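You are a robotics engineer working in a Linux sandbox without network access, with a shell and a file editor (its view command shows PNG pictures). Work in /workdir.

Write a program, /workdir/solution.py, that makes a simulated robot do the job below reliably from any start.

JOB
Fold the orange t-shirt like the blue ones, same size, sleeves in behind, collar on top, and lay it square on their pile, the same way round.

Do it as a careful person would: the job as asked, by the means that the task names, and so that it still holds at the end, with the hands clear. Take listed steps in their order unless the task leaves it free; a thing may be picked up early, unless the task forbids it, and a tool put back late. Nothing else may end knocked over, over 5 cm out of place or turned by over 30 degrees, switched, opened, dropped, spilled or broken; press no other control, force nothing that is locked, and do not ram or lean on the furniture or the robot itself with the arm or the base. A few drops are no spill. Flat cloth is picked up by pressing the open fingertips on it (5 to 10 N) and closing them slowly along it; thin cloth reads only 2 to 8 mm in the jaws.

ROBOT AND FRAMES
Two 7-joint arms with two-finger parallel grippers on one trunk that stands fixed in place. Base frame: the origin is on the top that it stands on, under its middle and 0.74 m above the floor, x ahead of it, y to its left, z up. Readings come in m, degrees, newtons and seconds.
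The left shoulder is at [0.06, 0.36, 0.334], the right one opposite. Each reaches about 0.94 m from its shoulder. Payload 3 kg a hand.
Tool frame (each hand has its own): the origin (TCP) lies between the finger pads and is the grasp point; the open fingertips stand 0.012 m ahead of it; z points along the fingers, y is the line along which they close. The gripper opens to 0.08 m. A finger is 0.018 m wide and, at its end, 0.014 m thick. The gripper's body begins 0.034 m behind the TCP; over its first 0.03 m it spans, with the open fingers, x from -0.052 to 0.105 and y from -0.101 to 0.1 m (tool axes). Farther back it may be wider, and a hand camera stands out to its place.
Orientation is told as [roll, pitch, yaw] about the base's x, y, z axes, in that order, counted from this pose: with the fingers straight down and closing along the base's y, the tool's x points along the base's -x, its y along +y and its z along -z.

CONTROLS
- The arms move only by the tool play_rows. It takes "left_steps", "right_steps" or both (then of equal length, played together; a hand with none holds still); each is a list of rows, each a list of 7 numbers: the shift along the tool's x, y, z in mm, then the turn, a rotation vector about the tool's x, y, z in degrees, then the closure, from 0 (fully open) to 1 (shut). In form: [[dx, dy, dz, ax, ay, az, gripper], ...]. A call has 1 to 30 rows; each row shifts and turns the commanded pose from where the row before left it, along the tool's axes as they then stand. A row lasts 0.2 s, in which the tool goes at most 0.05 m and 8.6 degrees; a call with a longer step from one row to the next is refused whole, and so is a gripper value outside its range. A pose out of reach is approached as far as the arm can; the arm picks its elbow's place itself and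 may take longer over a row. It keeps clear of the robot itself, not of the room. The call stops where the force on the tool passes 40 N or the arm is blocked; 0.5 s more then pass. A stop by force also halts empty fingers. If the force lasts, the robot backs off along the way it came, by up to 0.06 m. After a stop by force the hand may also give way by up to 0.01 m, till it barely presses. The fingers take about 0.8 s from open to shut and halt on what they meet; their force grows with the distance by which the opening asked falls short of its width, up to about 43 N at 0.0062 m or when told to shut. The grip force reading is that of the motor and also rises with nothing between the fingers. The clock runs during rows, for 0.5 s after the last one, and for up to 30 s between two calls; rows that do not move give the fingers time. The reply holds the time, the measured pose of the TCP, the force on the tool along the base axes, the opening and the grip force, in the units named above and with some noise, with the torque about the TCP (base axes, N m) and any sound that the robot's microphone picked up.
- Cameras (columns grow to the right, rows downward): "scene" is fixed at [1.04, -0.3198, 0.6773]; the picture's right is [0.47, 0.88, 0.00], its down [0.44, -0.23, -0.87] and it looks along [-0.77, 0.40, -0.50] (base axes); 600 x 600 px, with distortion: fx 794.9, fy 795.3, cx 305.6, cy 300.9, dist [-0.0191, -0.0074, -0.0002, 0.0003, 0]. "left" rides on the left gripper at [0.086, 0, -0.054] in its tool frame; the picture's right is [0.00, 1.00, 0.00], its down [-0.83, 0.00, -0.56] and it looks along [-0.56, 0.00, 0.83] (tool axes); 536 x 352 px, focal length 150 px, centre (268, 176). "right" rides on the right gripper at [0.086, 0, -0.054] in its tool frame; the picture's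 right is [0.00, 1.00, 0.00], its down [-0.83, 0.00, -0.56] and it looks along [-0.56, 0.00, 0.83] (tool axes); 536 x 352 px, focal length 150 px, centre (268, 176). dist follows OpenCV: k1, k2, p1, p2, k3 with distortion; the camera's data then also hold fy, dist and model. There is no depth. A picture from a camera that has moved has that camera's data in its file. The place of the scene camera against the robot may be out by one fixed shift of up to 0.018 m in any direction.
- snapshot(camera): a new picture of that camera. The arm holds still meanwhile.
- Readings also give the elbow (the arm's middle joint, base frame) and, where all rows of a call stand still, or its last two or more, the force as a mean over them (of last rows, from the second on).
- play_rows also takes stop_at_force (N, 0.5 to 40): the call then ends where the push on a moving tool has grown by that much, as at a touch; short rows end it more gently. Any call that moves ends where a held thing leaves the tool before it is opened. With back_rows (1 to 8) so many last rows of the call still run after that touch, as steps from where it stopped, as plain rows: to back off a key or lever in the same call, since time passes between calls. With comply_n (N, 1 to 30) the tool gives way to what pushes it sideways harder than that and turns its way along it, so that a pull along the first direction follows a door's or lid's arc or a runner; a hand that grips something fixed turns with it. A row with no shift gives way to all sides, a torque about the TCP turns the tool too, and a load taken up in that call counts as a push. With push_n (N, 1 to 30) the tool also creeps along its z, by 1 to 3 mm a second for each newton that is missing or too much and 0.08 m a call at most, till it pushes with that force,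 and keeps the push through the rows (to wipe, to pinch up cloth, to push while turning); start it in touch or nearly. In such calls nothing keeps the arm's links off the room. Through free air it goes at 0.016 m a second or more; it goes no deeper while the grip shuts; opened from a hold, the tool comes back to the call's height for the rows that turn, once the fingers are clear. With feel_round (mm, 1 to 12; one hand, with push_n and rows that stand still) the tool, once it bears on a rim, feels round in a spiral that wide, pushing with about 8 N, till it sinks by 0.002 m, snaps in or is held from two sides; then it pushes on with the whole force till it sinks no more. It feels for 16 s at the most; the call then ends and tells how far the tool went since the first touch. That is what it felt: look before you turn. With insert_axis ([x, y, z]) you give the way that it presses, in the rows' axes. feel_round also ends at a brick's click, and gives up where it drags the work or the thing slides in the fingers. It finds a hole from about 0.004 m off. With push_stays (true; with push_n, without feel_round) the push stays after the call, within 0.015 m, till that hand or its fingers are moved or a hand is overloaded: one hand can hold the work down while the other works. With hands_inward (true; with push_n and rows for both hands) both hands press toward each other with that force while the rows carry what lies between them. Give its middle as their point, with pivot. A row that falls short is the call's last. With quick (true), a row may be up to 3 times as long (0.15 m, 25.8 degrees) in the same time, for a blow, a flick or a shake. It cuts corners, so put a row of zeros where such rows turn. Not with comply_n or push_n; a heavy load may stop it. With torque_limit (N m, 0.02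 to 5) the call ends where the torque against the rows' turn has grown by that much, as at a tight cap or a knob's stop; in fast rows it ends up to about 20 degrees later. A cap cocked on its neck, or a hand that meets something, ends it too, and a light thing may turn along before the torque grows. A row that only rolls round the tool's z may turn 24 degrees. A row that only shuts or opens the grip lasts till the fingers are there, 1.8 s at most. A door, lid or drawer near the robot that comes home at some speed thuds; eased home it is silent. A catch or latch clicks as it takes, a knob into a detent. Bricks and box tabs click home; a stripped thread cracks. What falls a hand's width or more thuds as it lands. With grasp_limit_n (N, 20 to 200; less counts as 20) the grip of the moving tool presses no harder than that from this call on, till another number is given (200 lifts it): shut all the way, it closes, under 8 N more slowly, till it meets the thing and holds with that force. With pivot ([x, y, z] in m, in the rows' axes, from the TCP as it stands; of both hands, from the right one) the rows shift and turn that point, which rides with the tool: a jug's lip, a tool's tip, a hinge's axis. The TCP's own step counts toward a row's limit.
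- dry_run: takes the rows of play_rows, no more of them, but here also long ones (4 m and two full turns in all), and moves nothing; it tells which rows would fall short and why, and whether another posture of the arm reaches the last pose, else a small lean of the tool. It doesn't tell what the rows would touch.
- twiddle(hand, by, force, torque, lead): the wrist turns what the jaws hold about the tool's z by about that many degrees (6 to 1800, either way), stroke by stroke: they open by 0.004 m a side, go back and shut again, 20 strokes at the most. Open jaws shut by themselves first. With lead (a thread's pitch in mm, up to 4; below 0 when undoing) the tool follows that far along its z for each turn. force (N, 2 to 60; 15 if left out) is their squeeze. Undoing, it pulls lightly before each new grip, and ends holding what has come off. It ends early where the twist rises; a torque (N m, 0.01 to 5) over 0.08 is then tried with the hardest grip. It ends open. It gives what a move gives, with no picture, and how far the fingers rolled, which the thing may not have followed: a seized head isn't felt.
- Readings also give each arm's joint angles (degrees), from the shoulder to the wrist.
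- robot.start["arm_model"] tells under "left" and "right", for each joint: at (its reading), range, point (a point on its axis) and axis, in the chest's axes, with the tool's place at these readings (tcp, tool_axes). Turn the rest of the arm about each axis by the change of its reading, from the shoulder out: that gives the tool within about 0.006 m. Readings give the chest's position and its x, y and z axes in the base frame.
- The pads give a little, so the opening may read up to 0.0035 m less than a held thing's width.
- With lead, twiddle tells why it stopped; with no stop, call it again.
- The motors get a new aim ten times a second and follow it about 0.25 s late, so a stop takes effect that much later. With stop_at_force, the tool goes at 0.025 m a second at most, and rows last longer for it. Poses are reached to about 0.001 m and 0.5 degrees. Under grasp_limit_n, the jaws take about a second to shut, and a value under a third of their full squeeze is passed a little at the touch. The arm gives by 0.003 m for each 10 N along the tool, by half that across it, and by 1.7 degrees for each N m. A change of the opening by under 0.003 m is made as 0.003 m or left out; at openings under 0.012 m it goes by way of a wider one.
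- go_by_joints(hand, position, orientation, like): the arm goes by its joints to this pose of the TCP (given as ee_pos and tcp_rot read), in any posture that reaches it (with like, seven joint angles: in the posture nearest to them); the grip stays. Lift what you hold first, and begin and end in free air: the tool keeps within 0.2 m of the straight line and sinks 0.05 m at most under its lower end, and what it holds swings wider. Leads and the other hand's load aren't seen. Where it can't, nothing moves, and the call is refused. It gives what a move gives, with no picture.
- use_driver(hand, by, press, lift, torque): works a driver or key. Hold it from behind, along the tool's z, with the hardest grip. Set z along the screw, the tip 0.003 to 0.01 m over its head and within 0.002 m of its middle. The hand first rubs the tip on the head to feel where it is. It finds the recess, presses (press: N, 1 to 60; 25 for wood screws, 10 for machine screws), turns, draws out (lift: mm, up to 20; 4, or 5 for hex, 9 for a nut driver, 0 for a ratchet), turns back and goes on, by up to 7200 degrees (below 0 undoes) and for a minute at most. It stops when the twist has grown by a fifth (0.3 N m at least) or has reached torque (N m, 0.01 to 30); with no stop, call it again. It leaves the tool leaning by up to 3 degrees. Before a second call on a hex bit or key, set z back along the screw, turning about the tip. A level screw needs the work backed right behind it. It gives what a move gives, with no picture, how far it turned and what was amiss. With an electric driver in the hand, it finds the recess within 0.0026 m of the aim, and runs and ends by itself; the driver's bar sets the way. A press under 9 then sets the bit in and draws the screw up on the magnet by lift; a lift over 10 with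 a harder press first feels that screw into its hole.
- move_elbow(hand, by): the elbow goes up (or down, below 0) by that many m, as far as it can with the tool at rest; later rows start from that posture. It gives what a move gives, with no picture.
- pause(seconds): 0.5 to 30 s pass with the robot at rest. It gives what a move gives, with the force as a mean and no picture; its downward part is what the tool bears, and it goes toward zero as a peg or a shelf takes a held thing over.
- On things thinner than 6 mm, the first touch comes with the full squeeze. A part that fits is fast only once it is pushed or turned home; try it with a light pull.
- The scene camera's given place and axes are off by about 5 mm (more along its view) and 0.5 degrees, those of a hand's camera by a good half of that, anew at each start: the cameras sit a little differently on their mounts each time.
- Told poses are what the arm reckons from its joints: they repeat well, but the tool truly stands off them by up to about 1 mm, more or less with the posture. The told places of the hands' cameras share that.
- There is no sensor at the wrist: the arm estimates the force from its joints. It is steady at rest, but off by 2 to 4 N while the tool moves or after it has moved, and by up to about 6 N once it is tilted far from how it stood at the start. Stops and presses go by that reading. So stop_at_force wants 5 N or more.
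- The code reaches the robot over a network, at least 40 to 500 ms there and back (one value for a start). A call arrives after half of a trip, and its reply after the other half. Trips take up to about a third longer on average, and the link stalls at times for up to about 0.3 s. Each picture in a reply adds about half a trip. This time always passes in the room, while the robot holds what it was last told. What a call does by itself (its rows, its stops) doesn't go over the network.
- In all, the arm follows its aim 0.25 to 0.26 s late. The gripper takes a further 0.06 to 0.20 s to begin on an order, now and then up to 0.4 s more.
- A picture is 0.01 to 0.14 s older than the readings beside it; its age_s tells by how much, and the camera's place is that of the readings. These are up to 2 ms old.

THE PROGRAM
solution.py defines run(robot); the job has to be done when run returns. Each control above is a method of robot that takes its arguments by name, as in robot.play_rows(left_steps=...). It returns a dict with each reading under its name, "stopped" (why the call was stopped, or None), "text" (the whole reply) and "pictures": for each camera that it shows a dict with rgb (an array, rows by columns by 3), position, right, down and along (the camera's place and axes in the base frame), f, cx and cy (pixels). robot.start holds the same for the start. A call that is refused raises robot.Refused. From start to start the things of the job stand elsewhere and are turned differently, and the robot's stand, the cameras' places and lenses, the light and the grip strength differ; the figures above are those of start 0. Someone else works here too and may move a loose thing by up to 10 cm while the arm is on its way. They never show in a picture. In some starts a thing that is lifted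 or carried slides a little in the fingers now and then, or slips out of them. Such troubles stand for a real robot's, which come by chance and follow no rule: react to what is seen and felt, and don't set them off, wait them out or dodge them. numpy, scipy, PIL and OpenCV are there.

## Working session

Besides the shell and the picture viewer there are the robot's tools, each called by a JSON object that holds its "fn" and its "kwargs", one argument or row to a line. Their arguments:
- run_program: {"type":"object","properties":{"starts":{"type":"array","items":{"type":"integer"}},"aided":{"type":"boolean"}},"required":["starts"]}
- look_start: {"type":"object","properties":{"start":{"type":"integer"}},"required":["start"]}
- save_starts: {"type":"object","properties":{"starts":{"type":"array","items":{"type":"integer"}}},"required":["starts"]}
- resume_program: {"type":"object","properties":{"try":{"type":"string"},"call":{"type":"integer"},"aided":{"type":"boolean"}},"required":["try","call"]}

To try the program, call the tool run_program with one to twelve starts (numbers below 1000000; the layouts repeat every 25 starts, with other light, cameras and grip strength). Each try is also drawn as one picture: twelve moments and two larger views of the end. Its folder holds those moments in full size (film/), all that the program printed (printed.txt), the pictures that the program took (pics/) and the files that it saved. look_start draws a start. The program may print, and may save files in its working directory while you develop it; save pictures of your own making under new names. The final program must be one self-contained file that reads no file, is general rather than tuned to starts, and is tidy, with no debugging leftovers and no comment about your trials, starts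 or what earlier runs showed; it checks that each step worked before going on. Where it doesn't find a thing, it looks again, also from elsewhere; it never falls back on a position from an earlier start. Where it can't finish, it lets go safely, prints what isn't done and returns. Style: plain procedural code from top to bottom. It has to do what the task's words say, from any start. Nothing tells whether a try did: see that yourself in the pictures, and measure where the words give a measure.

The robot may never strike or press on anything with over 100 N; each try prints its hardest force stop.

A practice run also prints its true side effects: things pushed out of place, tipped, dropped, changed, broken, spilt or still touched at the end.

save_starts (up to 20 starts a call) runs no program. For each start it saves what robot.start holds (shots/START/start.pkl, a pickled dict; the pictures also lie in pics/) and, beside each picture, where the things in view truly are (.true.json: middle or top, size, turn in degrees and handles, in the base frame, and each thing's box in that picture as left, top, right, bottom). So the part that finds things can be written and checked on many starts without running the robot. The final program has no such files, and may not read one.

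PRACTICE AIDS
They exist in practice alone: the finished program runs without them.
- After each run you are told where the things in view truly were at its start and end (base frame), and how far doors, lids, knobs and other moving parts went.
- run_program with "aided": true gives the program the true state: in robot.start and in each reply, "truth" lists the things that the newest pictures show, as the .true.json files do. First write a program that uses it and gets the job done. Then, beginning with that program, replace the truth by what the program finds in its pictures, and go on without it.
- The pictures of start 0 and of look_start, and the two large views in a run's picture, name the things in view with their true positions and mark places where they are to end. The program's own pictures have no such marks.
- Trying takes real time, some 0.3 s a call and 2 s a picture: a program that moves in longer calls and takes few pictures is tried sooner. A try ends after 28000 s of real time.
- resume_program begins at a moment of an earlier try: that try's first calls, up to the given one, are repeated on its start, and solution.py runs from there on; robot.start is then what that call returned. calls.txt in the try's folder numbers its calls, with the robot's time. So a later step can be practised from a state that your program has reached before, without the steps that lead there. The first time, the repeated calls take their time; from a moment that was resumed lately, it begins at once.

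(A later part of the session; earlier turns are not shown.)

```bash
cd /workdir; cat src/p3_spread.py
```

```text
# ---------------------------------------------------------------- spreading the shirt

def free_lane(reach, across):
    """How far along the table a thing may lie that reaches so far toward the pile at these places across it."""
    along = np.arange(0.1, 0.33 + reach, 0.005)
    blocked = off_pile(on_table(*np.meshgrid(along, across))).min(0) <= 0
    return along[np.argmax(blocked)] - reach if blocked.any() else 0.33


def hands_for(first, second):
    """The two places as (right hand's, left hand's), so that the arms don't cross."""
    return (first, second) if (second - first) @ unit(95) > 0 else (second, first)


def choose_corners(shirt, flat, last):
    """Pairs of corners to lift the shirt by, best first, each with its kind of hold; last is the hold before."""
    rim, across = outline(shirt["mask"]), world["table"][2]
    choices = []
    if flat is not None:
        ab = local(flat, rim)
        hem = {side: rim[np.argmax(side * ab[:, 1] - ab[:, 0])] for side in (1, -1)}
        facing = flat[2] if shirt["print"] is not None else flat[2] + 180
        if abs(wrap(facing - across)) < 45:
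            side = 1 if abs(wrap(flat[2] - across)) < 90 else -1
            choices.append((3, hem[side], rim[np.argmax(side * ab[:, 1] + 0.6 * ab[:, 0])], "side"))
        choices.append((2, hem[1], hem[-1], "hem"))
    if last == "diagonal":
        ab = local(world["table"], rim)
        choices.append((3, rim[np.argmin(ab.sum(1))], rim[np.argmax(ab @ [1, -0.6])], "side"))
    for first, second in itertools.combinations(corners(shirt["mask"]), 2):
        just_held = last == "tips" and local(world["table"], [first, second])[:, 0].min() < 0.1
        score = hem_score(shirt, first, second) - 0.3 * just_held
        if score > (0.5 if last else 0.66) and area(shirt["mask"]) > (0.04 if last else 0.05):
            choices.append((1 + score, first, second, "hem"))
        choices.append((np.linalg.norm(second - first), first, second, "tips"))
    choices.sort(key=lambda choice: -choice[0])
    log("choices", *[np.r_[c[0], c[1], c[2]] for c in choices[:3]])  # DEBUG
    pairs = [(*hands_for(first, second), hold) for _, first, second, hold in choices]
    return [(right, left, hold) for right, left, hold in pairs if np.linalg.norm(left - right) > 0.2 and 8 < heading(left - right) < 165]


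def corner_poses(hand, mask, corner, toward, inset, along):
    """Touch poses on a corner, a little toward another place; along is the heading from the right hand to the left."""
    spots = [pinch_spot(mask, corner, toward, inset + more) for more in (0, 0.01, 0.02)]
    spots = [spot + np.clip(0.01 - local(world["table"], spot)[0], 0, 0.03) * unit(world["table"][2]) for spot in spots]
    return touch_poses(hand, spots, along - 180 * (hand == "left"), 0.055, (0, 10, -10, 20, -20, 30, -30), (0, 20, -20, 40, -40))


def push_into_the_open(shirt):
    """Slide the shirt toward the place where both hands get at it best."""
    depth = depth_in(shirt["mask"]) - 1 * (off_pile(GRID) < 0.06)
    spot = GRID[np.unravel_index(np.argmax(depth), depth.shape)]
    shift = on_table(free_lane(0.18, (0.05, 0.15, 0.25)), 0.17) - GRID[shirt["mask"]].mean(0)
    shift *= min(1, 0.12 / np.linalg.norm(shift))
    low = come_over({"right": touch_poses("right", [spot], 90, 0.06, (0,))})
    if low:
        slide(low, [{"right": changed(low["right"], spot + shift)}], 0.016)


def stretch(middle, along, gap, z):
    """Draw the hands apart till the cloth between them is just taut; give their distance."""
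    def pull():
        return (np.array(world["reply"]["right_wrist_force"]) - world["reply"]["left_wrist_force"])[:2] @ unit(along)

    slack = np.clip(pull(), -2, 2)
    while gap < 0.5 and holding(HANDS):
        gap += 0.016
        if not move([both(middle, along, gap, z)]):
            break
        log("pull", gap, pull() - slack)  # DEBUG
        if pull() - slack > 6:
            return gap - 0.008
    return gap


def lay_out(hold):
    """Lift what the hands hold, pull it taut and trail it across the table to the front edge.

    Held by two tips, the shirt only needs to show its lower end, which is laid beside the pile.
    Give the kind of hold that it turned out to be.
    """
    across = world["table"][2]
    grasp, gap, _ = grasp_frame()
    middle, gap, high = on_table(0.27, 0.2), max(0.2, gap - 0.005), 0.5
    rise(0.13)
    swing = np.linspace(np.r_[grasp[:2], wrap(grasp[2], 185), 0.13], np.r_[middle, across, high], 7)
    move([both(point[:2], point[2] - 90, gap, point[3]) for point in swing[1:]])
    gap = stretch(middle, across - 90, gap, high)
    scene("hang")  # DEBUG
    if not holding(HANDS):
        put_down()
        return "lost"
    hold = "diagonal" if hold == "tips" and gap > 0.4 else hold
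    if hold == "tips":
        lane = max(free_lane(0.21, (0.1, 0.15, 0.2, 0.25)), gap / 2 + 0.02)
        way = [(0.31, 0.47), (0.28, 0.4), (0.15, 0.27), (0.05, 0.19), (0.075, 0.13), (0.07, 0.07)]
    else:
        lane = max(free_lane(0.26, (0.3, 0.35, 0.4)), 0.295, gap / 2 + 0.13)
        way = [(0.48, 0.455), (0.445, 0.4), (0.255, 0.215), (0.036, 0.021)]
    frame = np.r_[on_table(lane, 0), across]
    log("lane", float(lane), hold, gap)  # DEBUG
    start = np.linspace(np.r_[middle, high], np.r_[place(frame, (way[0][0], 0)), way[0][1]], 9)
    move([both(point[:2], across - 90, gap, point[2]) for point in start[1:]])
    scene("start")  # DEBUG
    carry(frame, gap, way)
    put_down(0.05)
    return hold


def put_down(opening=0.04):
    """Let go of the shirt; if it still hangs high, one hand first trails it down beside the pile."""
    high = [hand for hand in HANDS if carrying(hand) and world[hand][2] > 0.11]
    if high:
        hand, other = HANDS[::-1] if "right" in high else HANDS
        move([{other: changed(world[other], grip=0)}])
        step_aside(other)
        lane = free_lane(0.15, (0.1, 0.2, 0.3))
        way = [(world[hand][:2], max(0.3, world[hand][2])), (on_table(0.3, 0.2), 0.55)]
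        way += [(on_table(lane, across), z) for across, z in ((0.33, 0.47), (0.3, 0.4), (0.17, 0.27), (0.08, 0.18), (0.1, 0.07))]
        move([{hand: reaching(hand, xy, z, world[hand][3])} for xy, z in way])
    let_go(opening)


def pass_to(taker):
    """Let the shirt hang from the other hand, trail its lowest part on the table and take it there; tell whether that worked."""
    holder = OTHER[taker]
    if carrying(taker):
        move([{taker: raised(taker, world[taker], 0.08)}])
        let_go(hands=[taker])
    rise()
    step_aside(taker)
    ends = {"left": on_table(min(0.29, free_lane(0.08, (0.15, 0.2, 0.25, 0.3))), 0.25), "right": on_table(0.1, 0.15)}
    along = heading(ends["left"] - ends["right"])
    yaw, way = along - 180 * (holder == "left"), unit(heading(ends[taker] - ends[holder]))
    for high, low in ((0.56, 0.26), (0.4, 0.14)):
        stops = [(on_table(0.22, 0.2), 0.3), (ends[taker], high), (ends[taker], high), (ends[holder] - 0.05 * way, low)]
        move([{holder: reaching(holder, xy, z, yaw)} for xy, z in stops[:2]])
        world["robot"].pause(seconds=1.5)
        scene("hung")  # DEBUG
        move([{holder: reaching(holder, xy, z, yaw)} for xy, z in stops[2:]], step=0.03)
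        world["tag"] = "tip"  # DEBUG
        shirt = find_shirt(look(taker, ends[taker] + 0.05 * way, 0.33), surface(GRID) + 0.004)
        scene("trailed")  # DEBUG
        if shirt is None or not holding([holder]):
            return False
        tip = max(outline(shirt["mask"]), key=lambda xy: xy @ way)
        log("tip", taker, tip, float((tip - world[holder][:2]) @ way))  # DEBUG
        if (tip - world[holder][:2]) @ way > 0.15:
            low = come_over({taker: corner_poses(taker, shirt["mask"], tip, world[holder][:2], 0.018, along)})
            log("taker", low)  # DEBUG
            return low is not None and pinch(low)
        step_aside(taker)
    return False


def shake_out(shirt):
    """Pass the shirt from hand to hand by its lowest point, so that its folds fall open, and lay it down by two far corners."""
    mask = shirt["mask"]
    tips = sorted(corners(mask), key=lambda xy: xy @ unit(world["collar"]))
    for hand, takers in (("right", HANDS * 2), ("left", ("right",) + HANDS)):
        low = come_over({hand: [pose for tip in tips for pose in corner_poses(hand, mask, tip, GRID[mask].mean(0), 0.025, 90)[:3]]})
        log("shake", low)  # DEBUG
        if low and pinch(low, 5.0, 0.008):
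            if all(pass_to(taker) for taker in takers):
                return lay_out("tips")
            put_down()
            break
    return "lost"


def roughness(shirt, frame):
    """How far the shirt's body is from lying flat, by its wrinkles, hem width and length: up to 1 is good."""
    mask, ab = shirt["mask"], local(frame, GRID)
    body = (np.abs(ab - [0.145, 0]) < [0.105, 0.13]).all(-1) & (depth_in(mask) > 0.016) & (off_pile(GRID) > 0.05)
    hem, length = sum(side_at(mask, frame, 0.04, side) for side in (1, -1)), np.ptp(span(mask, frame, 0, -0.1, 0.5))
    log("rough", float(shirt["wrinkles"][body].mean()), float(hem), float(length))  # DEBUG
    return max(shirt["wrinkles"][body].mean() / 0.0212, 1 + max(0.29 - hem, 0.39 - length) / 0.05)


def spread(tangled):
    """Lay the shirt flat on its front with the hem at the table's edge; give what is seen and its frame."""
    last, lays, rough_lays, misses, checked = None, 0, 0, 0, False
    while world["reply"]["clock"] < TIME_LIMIT:
        world["tag"] = "spread"  # DEBUG
        shirt = look_at_shirt(on_table(0.29, 0.23))
        if shirt is None:
            return None
        frame, agreed = fit_flat(shirt["mask"])
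        log("shirt", area(shirt["mask"]), shirt["print"], frame, float(agreed))  # DEBUG
        face_down = shirt["print"] is None and abs(wrap(frame[2] - world["table"][2])) < 20
        if face_down and agreed > 0.74 and area(shirt["mask"]) > 0.102 and not tangled:
            near, near_agreed = fit_flat(shirt["mask"], [frame[2]], (-1,))
            log("near half", near, float(near_agreed))  # DEBUG
            world["collar"] = near[2]
            if near_agreed > 0.88 and roughness(shirt, near) < 1 + 0.12 * min(rough_lays, 3):
                return dict(shirt, frame=near)
            rough_lays += 1
        pairs = choose_corners(shirt, frame if agreed > 0.8 else None, last)
        if tangled or lays > 5 or misses > 2 or not pairs or (last and pairs[0][2] == "tips"):
            last, lays, misses, tangled = shake_out(shirt), 0, 0, False
            continue
        for right, left, hold in pairs[:5 if misses else 1]:
            low = come_over({hand: corner_poses(hand, shirt["mask"], corner, other, 0.021 + 0.01 * max(0, misses - 1), heading(left - right))
                             for hand, corner, other in (("left", left, right), ("right", right, left))})
            log("spots", right, left, hold, low)  # DEBUG
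            if low:
                break
        world["tag"] = "raw_hover"  # DEBUG
        if low is None:
            push_into_the_open(shirt)
            misses += 1
        elif not (checked or still_there(shirt, low)):
            checked = True
        elif pinch(low):
            last, lays, misses, checked = lay_out(hold), lays + 1, 0, False
        else:
            misses += 1
    return None
```

```bash
cd /workdir; cat src/p4_fold.py
```

```text
# ---------------------------------------------------------------- folding

def sleeve_spots(mask, frame, side):
    """Places to pinch the end of a sleeve, best first."""
    rim = local(frame, outline(mask))
    tip, spots = np.max(side * rim[rim[:, 0] > 0.18, 1]), []
    for inset, share in sorted(itertools.product((0.02, 0.035, 0.05, 0.065), (0.5, 0.25, 0.8)), key=lambda p: p[0] + abs(p[1] - 0.5) / 9):
        b = side * (tip - inset)
        spots.append((np.interp(share, (0, 1), span(mask, frame, b, 0.23, 0.42)), b))
    log("sleeve", side, float(tip), np.array(spots[0]))  # DEBUG
    return [place(frame, spot) for spot in spots if np.isfinite(spot).all()]


def hem_spots(mask, frame, side):
    """Places to pinch a corner of the hem, best first."""
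    spots = []
    for inset in (0.013, 0.023, 0.033):
        b = side * (side_at(mask, frame, 0.035, side) - inset)
        spots.append((span(mask, frame, b - side * 0.015, -0.04, 0.1)[0] + 0.025, b))
    return [place(frame, spot) for spot in spots if np.isfinite(spot).all()]


def edge_beside(picture, height, frame, a, side):
    """How far from the shirt's middle a picture shows the cloth's edge at the place a, taken to lie at this height."""
    rgb, seen = redraw(picture, height)
    ab = local(frame, GRID[ndimage.binary_opening(is_orange(rgb) & seen, iterations=2)])
    return np.max(side * ab[np.abs(ab[:, 0] - a) < 0.03, 1], initial=0)


def side_poses(hand, spots, frame):
    return touch_poses(hand, spots, frame[2] - 180 * (hand == "left"), 0.04, turns=(0, 20, -20, -45, -70, -90))


def turn_over(spots, lines, frame, side, first_fold=None):
    """Pinch at each hand's spots and turn that cloth onto the back, till its fold lies at b = side * that hand's line.

    The shirt may slide meanwhile; where its first fold was is used to tell by how much.
    """
    yaws = {"left": frame[2] - 180, "right": frame[2]}
    low = come_over({hand: side_poses(hand, spots[hand], frame) for hand in spots})
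    log("side", side, lines, low)  # DEBUG
    if low is None or not pinch(low):
        return False
    inward = -side * unit(frame[2] - 90)
    radius = {hand: max(0.02, side * local(frame, pose[:2])[1] - lines[hand] - 0.02) for hand, pose in low.items()}
    move([{hand: reaching(hand, pose[:2] + radius[hand] * (1 - np.cos(np.pi * share)) * inward,
                          pose[2] + share * (0.045 - pose[2]) + 0.7 * radius[hand] * np.sin(np.pi * share),
                          pose[3] + share * (yaws[hand] - pose[3]))
           for hand, pose in low.items()} for share in np.linspace(0.1, 1, 10)])
    for _ in range(3):
        world["tag"] = "raw_fold"  # DEBUG
        further = {}
        for hand in low:
            picture, (a, b) = photo(hand), local(frame, world[hand][:2])
            slid = first_fold[hand] - edge_beside(picture, 0.004, frame, a, -side) if first_fold else 0
            more = min(1.6 * (edge_beside(picture, 0.021, frame, a, side) - lines[hand] - slid), 0.06 + side * b)
            log("more", hand, float(more), local(frame, world[hand][:2]), float(slid))  # DEBUG
            if more > 0.007:
                further[hand] = reaching(hand, world[hand][:2] + more * inward, 0.045, yaws[hand])
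        if not further:
            break
        move([further], step=0.02)
    move([{hand: reaching(hand, world[hand][:2], 0.024, yaws[hand]) for hand in low}])
    held = holding(low)
    let_go(0.04)
    return held


def draw_to(frame, goal):
    """Slide the shirt with both hands on a folded side till its frame lies at goal."""
    def arrived(pose):
        return changed(pose, place(goal, local(frame, pose[:2])), turn=goal[2] - frame[2])

    options, b = {}, 0.04 if local(frame, goal[:2])[1] > 0.02 else -0.035
    for hand, places, yaw in (("left", (0.26, 0.28, 0.24), frame[2] - 180), ("right", (0.065, 0.05), frame[2])):
        poses = touch_poses(hand, [place(frame, (a, b)) for a in places], yaw, 0.04, (0, 10, -10, 20, -20), (0,))
        options[hand] = [pose for pose in poses if min(room(hand, p) for p in np.linspace(pose, arrived(pose), 7)) >= 0]
    low = come_over(options)
    log("draw", low)  # DEBUG
    if low:
        slide(low, [{hand: arrived(pose) for hand, pose in low.items()}], 0.008)


def fold_near_side(shirt):
    """Fold the side toward the robot's middle with both hands, then draw the shirt in so that its far side lies open."""
    mask, frame, line = shirt["mask"], shirt["frame"], world["pile"]["width"] / 2 - 0.006
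    spots = {"left": sleeve_spots(mask, frame, -1), "right": hem_spots(mask, frame, -1)}
    if not turn_over(spots, {"left": line, "right": line - 0.014}, frame, -1):
        return None
    world["tag"] = "first"  # DEBUG
    look_at_shirt(place(frame, (0.21, 0)), 0.45)  # DEBUG
    lane = np.clip(free_lane(0.25, np.arange(0.02, 0.4, 0.04)), 0.165, 0.19)
    goal = np.r_[on_table(lane, 0.025), world["table"][2]]
    for _ in range(3):
        draw_to(frame, goal)
        world["tag"] = "near"  # DEBUG
        shirt = look_at_shirt(place(goal, (0.21, 0)), 0.45)
        if shirt is None:
            return None
        frame, agreed = fit_flat(shirt["mask"], [goal[2]], (1,))
        edge = np.array([side_at(shirt["mask"], frame, a, -1) for a in (0.04, 0.12, 0.2, 0.28)])
        off = local(goal, place(frame, [(0, 0), (0.33, 0)])) - [(0, 0), (0.33, 0)]
        log("near edge", edge, frame, float(agreed), "lane", float(lane), "off", off)  # DEBUG
        if np.abs(off[:, 0]).max() < 0.02 and np.abs(off[:, 1]).max() < 0.03:
            break
    return dict(shirt, frame=frame) if agreed > 0.75 and np.all(np.abs(edge - line + np.linspace(0.012, 0, 4)) < 0.025) else None


def fold_far_side(shirt):
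    """Fold the other side with both hands; where the left can't get at the sleeve, the right does it in two goes."""
    frame, width = shirt["frame"], world["pile"]["width"]
    near = [np.mean([side_at(shirt["mask"], frame, a, -1) for a in places]) for places in ((0.04, 0.08), (0.24, 0.3))]
    hem, sleeve = zip((hem_spots, sleeve_spots), (width - 0.038, width - 0.012), near)
    in_one = side_poses("left", sleeve_spots(shirt["mask"], frame, 1), frame)
    for go in [{"left": sleeve, "right": hem}] if in_one else [{"right": hem}, {"right": sleeve}]:
        spots = {hand: find(shirt["mask"], frame, 1) for hand, (find, _, _) in go.items()}
        lines = {hand: wide - fold for hand, (_, wide, fold) in go.items()}
        if not turn_over(spots, lines, frame, 1, {hand: fold for hand, (_, _, fold) in go.items()}):
            return None
        world["tag"] = "strip"  # DEBUG
        shirt = look_at_shirt(place(frame, (0.21, 0)), 0.45, 0.008)
        if shirt is None:
            return None
    log("edges", np.array([[side_at(shirt["mask"], frame, a, s) for a in (0.04, 0.12, 0.2, 0.28, 0.36)] for s in (-1, 1)]))  # DEBUG
    return squared(shirt, frame[2], 0.41, 0.05)


def squared(shirt, toward, length, leeway):
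    """The shirt with the frame of its middle, if it is a rectangle of the pile's width and this length; else None."""
    frame, long, wide = box(shirt["mask"], toward)
    out = beyond(frame, long, wide, outline(shirt["mask"]))
    log("box", frame, long, wide, "out", out.max(), "in", out.min(), np.array(bounds(shirt["mask"], frame[2])[1:]))  # DEBUG
    if abs(long - length) > leeway or abs(wide - world["pile"]["width"]) > 0.035 or out.max() > 0.03:
        return None
    world["collar"] = frame[2]
    return dict(shirt, frame=frame)


def end_poses(shirt, inset, opening):
    """Touch poses for both hands, level with each other, on the corners at the end away from the collar."""
    mask, frame = shirt["mask"], shirt["frame"]
    end = np.nanmax([span(mask, frame, b, -0.26, 0)[0] for b in (-0.055, 0, 0.055)])
    sides = np.array([side * side_at(mask, frame, end + 0.03, side) for side in (1, -1)])
    spots = np.c_[[end + inset] * 2, sides.mean() + np.array([1, -1]) * max(0.067, np.ptp(sides) / 2 - 0.022)]
    spots[:, 0] += max(0, 0.01 - local(world["table"], place(frame, spots))[:, 0].min())
    yaw = wrap(2 * (frame[2] - 90), 90) / 2
    spots = sorted(place(frame, spots), key=lambda spot: -spot @ unit(yaw))
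    leans, tilt = (-6, -3, -9, 0, -12, -15, 6, -18), -2.5 * unit(frame[2])
    return {hand: touch_poses(hand, [spot, spot - 0.008 * unit(way)], way, opening, leans, (0,), tilt)
            for hand, spot, way in zip(HANDS, spots, (yaw - 180, yaw))}


def move_out(strip):
    """Slide the strip away from the robot's stand, to where both hands can work beside each other."""
    goal = np.r_[on_table(np.clip(free_lane(0.12, np.arange(0.02, 0.46, 0.04)), 0.2, 0.235), 0.025), world["table"][2]]
    for _ in range(2):
        frame = np.r_[place(strip["frame"], (-LENGTH / 2, 0)), strip["frame"][2]]
        log("out", local(goal, frame[:2]), frame[2])  # DEBUG
        if local(goal, frame[:2])[1] > -0.02:
            break
        draw_to(frame, goal)
        world["tag"] = "out"  # DEBUG
        strip = look_at_shirt(place(goal, (0.21, 0)), 0.45, 0.008)
        strip = strip and squared(strip, goal[2], 0.41, 0.05)
        if strip is None:
            break
    return strip


def under_hands(frame, height):
    """The cloth below the two holding hands, each side of the frame's axis as the hand on that side sees it."""
    b = local(frame, GRID)[..., 1]
    halves = [is_orange(rgb) & seen & (np.abs(b - side * 0.085) <= 0.085)
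              for hand, side in zip(HANDS, (1, -1)) for rgb, seen in [redraw(photo(hand), height)]]
    return ndimage.binary_opening(halves[0] | halves[1], iterations=2)


def fold_in_half(strip):
    """Lift the hem, look where that has drawn the collar, and lay the hem just short of it, with a square crease."""
    low = come_over(end_poses(strip, 0.003, 0.05))
    log("half", low)  # DEBUG
    if low is None or not pinch(low, 8.0, 0.004):
        return None
    hem, gap, splay = grasp_frame()
    carry(hem, gap, [(0, 0.02), (-0.025, 0.1), (-0.06, 0.2)], splay)
    world["tag"] = "up"  # DEBUG
    lying = under_hands(hem, 0.008)
    if not holding(HANDS) or area(lying) < 0.02:
        carry(hem, gap, [(-0.06, 0.2), (0.05, 0.06)], splay)
        return None
    top = follow_collar(strip, lying)
    log("top", local(hem, top[:2]), top[2] - hem[2])  # DEBUG
    carry(top, gap, [(local(top, hem[:2])[0] - 0.06, 0.2), (-0.22, 0.185), (-0.09, 0.1)], splay, 0.03)
    world["tag"] = "loop"  # DEBUG
    loop = under_hands(top, 0.02)
    crease = np.nan_to_num([span(loop, top, b, -0.32, -0.1)[0] for b in (0.06, -0.06)], nan=-0.235)
    end = np.clip(-0.03 - 2 * (world["pile"]["length"] + 0.013 + crease.mean()), -0.075, -0.025)
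    skew = np.clip(np.degrees(1.1 * (crease[1] - crease[0]) / gap), -8, 8)
    log("crease", crease, float(end), float(skew) / 1000)  # DEBUG
    move([both(place(top, (end, 0)), top[2] - 90 + skew, gap, z, splay) for z in (0.055, 0.035)], step=0.02)
    let_go(0.04)
    world["tag"] = "packet"  # DEBUG
    packet = look_at_shirt(place(top, (-0.11, 0)), 0.38, 0.015)
    if packet: log("final crease", np.array([span(packet["mask"], top, b, -0.32, -0.1)[0] for b in (0.06, -0.06)]))  # DEBUG
    return packet and squared(packet, top[2], world["pile"]["length"] - 0.025, 0.025)


def turn_round(packet):
    """Turn the packet on the table till its folded end lies away from the front edge."""
    lanes = np.arange(0.23, 0.155, -0.005)
    lane = next((lane for lane in lanes if off_pile(on_table(lane, 0.15)) > 0.155), lanes[-1])
    goal = np.r_[on_table(lane, 0.15), world["table"][2] - 182]
    for _ in range(3):
        turn = 1.03 * (goal[2] - packet["frame"][2])
        low = come_over({"right": touch_poses("right", [packet["frame"][:2]], 120 - turn / 2, 0.08, (0,))})
        if low is None:
            return None
        slide(low, [{"right": changed(low["right"], goal[:2], turn=by)} for by in (0, turn)], 0.016)
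        world["collar"] = goal[2]
        world["tag"] = "turned"  # DEBUG
        packet = look_at_shirt(goal[:2], 0.38, 0.015)
        packet = packet and squared(packet, goal[2], world["pile"]["length"] - 0.025, 0.025)
        if packet is None or abs(packet["frame"][2] - goal[2]) < 10:
            return packet
    return None


def lay_on_pile(packet):
    """Lift the packet by its folded end and trail it over the pile from the collar end, so that it turns face up."""
    world["tag"] = "pile"  # DEBUG
    if not look_at_pile():
        return None
    low = come_over(end_poses(packet, 0.007, 0.06))
    log("stack", low)  # DEBUG
    if low is None or not pinch(low, 6.0, 0.008):
        return None
    fold, gap, splay = grasp_frame()
    gap += 0.004
    carry(fold, gap, [(0, 0.02), (0, 0.08), (-0.04, 0.17), (-0.06, 0.28)], splay, 0.045)
    pile = world["pile"]["frame"].copy()
    pile[2] = world["collar"] = wrap(pile[2], world["table"][2])
    start, goal = np.r_[grasp_frame()[0], 0], np.r_[place(pile, (-0.04, 0)), pile[2], TILT]
    if holding(HANDS) and move([both(frame[:2], frame[2] - 90, gap, 0.32, splay, frame[3]) for frame in np.linspace(start, goal, 9)]):
        for reach in np.arange(0.13, 0.075, -0.01):
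            way = np.array([(-0.04, 0.275), (reach - 0.005, 0.255), (reach, 0.225), (min(reach - 0.01, 0.095), 0.18),
                            (-0.045, 0.055), (-0.085, 0.03)]) + [0, PILE_TOP]
            if in_reach([both(place(pile, (a, 0)), pile[2] - 90, gap, z, splay, TILT) for a, z in way[1:4]]):
                break
        log("reach", float(reach))  # DEBUG
        carry(pile, gap, way, splay, tilt=TILT)
    put_down()
    return packet if lies_neatly() else None


def lies_neatly():
    """Whether the shirt lies square on the pile and has its size, with the print up and in the middle."""
    pile = world["pile"]
    world["tag"] = "end"  # DEBUG
    picture = look("left", pile["frame"][:2], 0.4)
    shirt = find_shirt(picture, PILE_TOP + 0.008)
    if shirt is None or shirt["print"] is None or pile_has_moved(picture, 0.02):
        return False
    rim, size = outline(shirt["mask"]), np.array([pile["length"], pile["width"]])
    ab = local(pile["frame"], rim)
    proud = np.r_[ab.max(0), -ab.min(0)] - np.tile(size, 2) / 2
    frame, length, width = box(shirt["mask"], pile["frame"][2])
    log("END proud", proud, "box", local(pile["frame"], frame[:2]), frame[2] - pile["frame"][2], length, width, "out", beyond(frame, length, width, rim).max(), "print", local(frame, shirt["print"]))  # DEBUG
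    return (np.abs(proud).max() < 0.024 and np.abs([length, width] - size).max() < 0.024
            and beyond(frame, length, width, rim).max() < 0.015 and abs(local(frame, shirt["print"])[1]) < 0.022)


def look_at_table():
    """Find the table's front edge, first from where the hands are, then from above it; tell whether it was found."""
    for hand, lift in (("left", 0), ("right", 0), ("right", 0.08), ("right", 0.08)):
        if lift:
            move([{hand: changed(world[hand], z=world[hand][2] + lift)}])
        rough = find_table(photo(hand))
        if rough is not None:
            world["table"] = rough
            fine = find_table(look("right", on_table(0.29, 0.23), 0.5))
            world["table"] = rough if fine is None else fine
            log("table", rough, world["table"])  # DEBUG
            return True
    return False


def fold_and_stack(tangled):
    """One go at the whole job; give what is left undone, or None."""
    shirt = spread(tangled)
    if shirt is None:
        return "the orange shirt could not be spread out"
    for step, undone in ((fold_near_side, "its first side is not folded in"),
                         (fold_far_side, "its second side is not folded in"),
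                         (move_out, "it is not folded in half"),
                         (fold_in_half, "it is not folded in half"),
                         (turn_round, "it is folded, but not on the pile"),
                         (lay_on_pile, "it does not lie neatly on the pile")):
        log("STEP", step.__name__, world["reply"]["clock"])  # DEBUG
        shirt = step(shirt)
        if shirt is None:
            return undone
    return None
```

```bash
cd /workdir; ls runs | tail -30; ls runs/065_start79 | head -60; ls runs/065_start79/film runs/065_start79/pics | head -70; cat dev/close.py; cat dev/mk.py; cat src/build.sh; nproc
```

```text
058_start66
059_start55
060_start53
061_start63
062_start52
063_start50
063_start51
063_start57
063_start58
063_start61
063_start67
063_start68
063_start71
063_start72
063_start74
064_start0
064_start1
064_start7
065_start75
065_start76
065_start77
065_start78
065_start79
065_start80
065_start81
065_start82
065_start83
065_start84
065_start85
065_start86
calls.txt
film
film.png
log.txt
pics
printed.txt
solution.py
v001_left_.pkl
v002_right_.pkl
v003_left_.pkl
v004_right_spread.pkl
v005_left_raw_hover.pkl
v006_right_raw_hover.pkl
v007_scene_hang.pkl
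v008_scene_start.pkl
v009_right_spread.pkl
v010_left_raw_hover.pkl
v011_right_raw_hover.pkl
v012_scene_hang.pkl
v013_scene_start.pkl
v014_right_spread.pkl
v015_left_raw_fold.pkl
v016_right_raw_fold.pkl
v017_left_raw_fold.pkl
v018_right_raw_fold.pkl
v019_right_first.pkl
v020_right_near.pkl
v021_left_raw_fold.pkl
v022_right_raw_fold.pkl
v023_right_strip.pkl
v024_right_out.pkl
v025_left_up.pkl
v026_right_up.pkl
v027_left_loop.pkl
v028_right_loop.pkl
v029_right_packet.pkl
v030_right_turned.pkl
v031_left_pile.pkl
v032_left_end.pkl
v033_right_spread.pkl
v034_scene_hung.pkl
v035_left_tip.pkl
v036_scene_trailed.pkl
v037_right_spread.pkl
v038_scene_hung.pkl
v039_left_tip.pkl
v040_scene_trailed.pkl
v041_scene_hung.pkl
v042_left_tip.pkl
v043_scene_trailed.pkl
v044_scene_hung.pkl
v045_right_tip.pkl
v046_scene_trailed.pkl
v047_scene_hung.pkl
v048_left_tip.pkl
v049_scene_trailed.pkl
v050_scene_hung.pkl
v051_right_tip.pkl
v052_scene_trailed.pkl
v053_scene_hang.pkl
runs/065_start79/film:
00_0s.png
01_66s.png
02_111s.png
03_227s.png
04_353s.png
05_470s.png
06_517s.png
07_608s.png
08_700s.png
09_828s.png
10_886s.png
11_916s.png

runs/065_start79/pics:
000_left.json
000_left.png
000_right.json
000_right.png
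000_scene.json
000_scene.png
001_left.json
001_left.png
005_right.json
005_right.png
009_left.json
009_left.png
013_right.json
013_right.png
019_left.json
019_left.png
020_right.json
020_right.png
040_scene.json
040_scene.png
044_scene.json
044_scene.png
054_right.json
054_right.png
060_left.json
060_left.png
061_right.json
061_right.png
079_scene.json
079_scene.png
083_scene.json
083_scene.png
100_right.json
100_right.png
116_left.json
116_left.png
118_right.json
118_right.png
120_left.json
120_left.png
121_right.json
121_right.png
128_right.json
128_right.png
144_right.json
144_right.png
157_left.json
157_left.png
158_right.json
158_right.png
166_right.json
166_right.png
183_right.json
183_right.png
195_left.json
import sys,os,re,pickle
sys.path.insert(0,'/workdir/dev')
from viz import *
# close.py run tagregex size cols [starts] : close-ups centred on the orange (maps) or crops (scene)
run,rx,size,mc=sys.argv[1],sys.argv[2],int(sys.argv[3]),int(sys.argv[4])
dirs=[f'/workdir/runs/{run}_start{s}' for s in sys.argv[5:]] or sorted(glob.glob(f'/workdir/runs/{run}_start*'),key=lambda d:int(d.split('start')[-1]))
H=float(os.environ.get('H',0.17)); ims=[]
for d in dirs:
    fs=[f for f in sorted(glob.glob(d+'/v*.pkl')) if re.search(rx,os.path.basename(f))]
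    if os.environ.get('SEL'): fs=eval('fs[%s]'%os.environ['SEL'])
    row=[]
    for f in fs:
        D=pickle.load(open(f,'rb')); p=D['pic']
        if 'scene' in f or 'raw' in f:
            c=[int(x) for x in os.environ.get('CROP','0,600,0,600').split(',')]
            im=p['rgb'][...,::-1]
            if 'scene' in f: im=im[c[2]:c[3],c[0]:c[1]]
            im=cv2.resize(im,(size,int(size*im.shape[0]/im.shape[1])),interpolation=cv2.INTER_AREA)
        else:
            end='end' in f; z=0.055 if end else 0.01
            if end: O,T=D['pile']['frame'][:2],D['pile']['frame'][2]
            else:
                T=135; big=frame(p,np.array([0.35,0.05]),T,-0.35,0.35,0.35,0.005,z,0).astype(float)
                m=(big[...,2]>1.35*big[...,1])&(big[...,2]>1.9*big[...,0]); r,c=np.nonzero(m)
                O=np.array([0.35,0.05])+(0.35-(r.min()+r.max())/2*0.005)*unit(135)+((c.min()+c.max())/2*0.005-0.35)*unit(45)
            res=2*H/size; im=np.ascontiguousarray(frame(p,O,T,-H,H,H,res,z,0))
            if end:
                w,l=0.189/2/res,0.229/2/res; cv2.rectangle(im,(int(size/2-w),int(size/2-l)),(int(size/2+w),int(size/2+l)),(255,255,255),1)
        im=np.ascontiguousarray(im); cv2.putText(im,d.split('_')[-1][5:]+' '+os.path.basename(f)[1:-4],(4,14),0,0.45,(255,255,255),1); row.append(im)
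    if not os.environ.get('FLOW') and row:
        while len(row)%mc: row.append(np.zeros_like(row[0]))
    ims+=row
cv2.imwrite('/workdir/my/a.png',tile(ims,mc))
import sys,pickle,glob,subprocess,numpy as np
# mk.py RUNDIR tag expfile : builds solution.py for a resume; prints the call number of that picture
d,tag,exp=sys.argv[1:4]; k=int(sys.argv[4]) if len(sys.argv)>4 else 0
f=sorted(glob.glob(f'/workdir/runs/{d}/v*{tag}.pkl'))[k]; D=pickle.load(open(f,'rb')); n=int(f.split('/v')[-1][:3])
snaps=[l.split()[0] for l in open(f'/workdir/runs/{d}/calls.txt') if 'snapshot' in l]
p=D['pile']
head=f'''
def resume(robot):
    world.clear()
    world.update(robot=robot, reply=robot.pause(seconds=0.5), table=np.array({D['table'].tolist()}))
    world["pile"] = dict(frame=np.array({p['frame'].tolist()}), length={float(p['length'])}, width={float(p['width'])})
    for hand, yaw in zip(HANDS, (-90, 90)):
        world[hand] = np.r_[0, 0, 0, yaw, 0, 0, max(0, closure(world["reply"][hand + "_opening"]))]
        take_measured_pose(hand)


def finish():
    world["tag"] = "end"
    picture = look("left", world["pile"]["frame"][:2], 0.4)
    rgb, seen = redraw(picture, 0.052)
    f, l, w = box(largest(is_orange(rgb) & seen), world["pile"]["frame"][2])
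    log("END", local(world["pile"]["frame"], f[:2]), f[2] - world["pile"]["frame"][2], l, w)
    for t in world["robot"].snapshot(camera="left").get("truth", []):
        log("TRUTH", t)

'''
open('/workdir/src/_exp.py','w').write(head+open('/workdir/src/'+exp).read())
subprocess.run(['/workdir/src/build.sh','_exp.py']); print(f,'call',snaps[n-1])
#!/bin/bash
cd /workdir/src; cat p0_head.py p1_see.py p2_move.py p3_spread.py $(ls p4*.py p5*.py 2>/dev/null) ${1:-p9_run.py} > ../solution.py; python3 -m py_compile ../solution.py && wc -l ../solution.py
2
```

```bash
cd /workdir; cat runs/065_start79/printed.txt | head -30; grep -n "STEP\|END\|RESULT\|crease\|box\|edges\|more\|sleeve" runs/065_start79/log.txt | cut -c1-250 | head -50; sed -n 150,235p runs/065_start79/calls.txt | cut -c1-150; ls runs/052* runs/033* runs/029* -d; H=0.16 FLOW=1 SEL=0:5 python3 dev/close.py 065 "_out|_packet|_turned|_end|_strip" 380 5 79 86 77 80
```

```text
114:STEP fold_near_side 120.4
115:sleeve -1 0.214 [0.311, -0.194]
131:more left 0.003 [0.311, -0.018] 0.0
133:more right 0.018 [0.039, -0.055] 0.0
136:more left 0.004 [0.311, -0.018] 0.0
138:more right 0.003 [0.039, -0.037] 0.0
162:STEP fold_far_side 177.6
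163:sleeve 1 0.255 [0.3, 0.235]
164:sleeve 1 0.255 [0.3, 0.235]
177:more left -0.002 [0.286, -0.026] 0.005
179:more right -0.012 [0.023, 0.027] 0.013
187:edges [[0.06, 0.067, 0.073, 0.075, 0.076], [0.086, 0.088, 0.094, 0.097, 0.096]]
188:box [0.255, 0.026, 134.164] 0.428 0.165 out 0.009 in -0.017 [0.443, 0.177]
189:STEP move_out 207.4
207:box [0.273, 0.058, 135.665] 0.424 0.168 out 0.009 in -0.017 [0.44, 0.181]
209:STEP fold_in_half 229.6
227:crease [-0.239, -0.238] -0.035 0.0
234:final crease [-0.206, -0.211]
235:box [0.318, 0.033, 138.716] 0.205 0.172 out 0.008 in -0.014 [0.216, 0.179]
236:STEP turn_round 261.5
249:box [0.337, -0.008, -46.321] 0.208 0.172 out 0.008 in -0.014 [0.219, 0.179]
250:STEP lay_on_pile 282.1
281:END proud [0.012, 0.023, 0.0, 0.004] box [0.001, -0.003] 1.658 0.228 0.181 out 0.029 print [-0.03, -0.006]
282:RESULT it does not lie neatly on the pile 331.6
699:RESULT respread False 907.3
150 220.6 s play_rows
151 221.9 s play_rows
152 223.5 s play_rows
153 227.1 s play_rows
154 229.6 s play_rows
155 229.7 s snapshot
156 233.9 s play_rows
157 237.3 s play_rows
158 237.5 s dry_run
159 238.5 s play_rows
160 240.0 s play_rows
161 241.3 s play_rows
162 242.1 s play_rows
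163 242.9 s play_rows
164 244.8 s play_rows
165 246.7 s play_rows
166 246.8 s snapshot
167 247.1 s snapshot
168 249.8 s play_rows
169 250.0 s snapshot
170 250.2 s snapshot
171 251.9 s play_rows
172 253.2 s play_rows
173 254.6 s play_rows
174 258.0 s play_rows
175 261.5 s play_rows
176 261.6 s snapshot
177 264.9 s play_rows
178 265.1 s dry_run
179 266.1 s play_rows
180 267.4 s play_rows
181 268.6 s play_rows
182 269.5 s play_rows
183 270.3 s play_rows
184 271.2 s play_rows
185 277.0 s play_rows
186 278.2 s play_rows
187 282.1 s play_rows
188 282.2 s snapshot
189 285.9 s play_rows
190 290.3 s go_by_joints
191 292.4 s play_rows
192 292.5 s snapshot
193 296.4 s play_rows
194 298.9 s play_rows
195 299.1 s dry_run
196 300.4 s play_rows
197 301.9 s play_rows
198 303.1 s play_rows
199 304.0 s play_rows
200 304.8 s play_rows
201 305.7 s play_rows
202 306.5 s play_rows
203 308.5 s play_rows
204 311.5 s play_rows
205 315.0 s play_rows
206 315.2 s dry_run
207 319.6 s play_rows
208 320.8 s play_rows
209 321.8 s play_rows
210 325.6 s play_rows
211 328.6 s go_by_joints
212 331.6 s play_rows
213 331.7 s snapshot
214 334.6 s play_rows
215 338.5 s play_rows
216 338.6 s snapshot
217 341.7 s play_rows
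218 341.8 s dry_run
219 342.8 s play_rows
220 344.2 s play_rows
221 345.5 s play_rows
222 346.4 s play_rows
223 347.2 s play_rows
224 352.8 s play_rows
225 354.0 s play_rows
226 358.7 s play_rows
227 360.9 s pause
228 361.1 s snapshot
229 364.9 s play_rows
230 370.4 s play_rows
231 370.6 s snapshot
232 370.9 s snapshot
233 371.8 s play_rows
234 375.2 s play_rows
235 378.2 s go_by_joints
runs/029_start10
runs/029_start13
runs/029_start14
runs/029_start15
runs/029_start17
runs/029_start7
runs/033_start12
runs/052_start40
```

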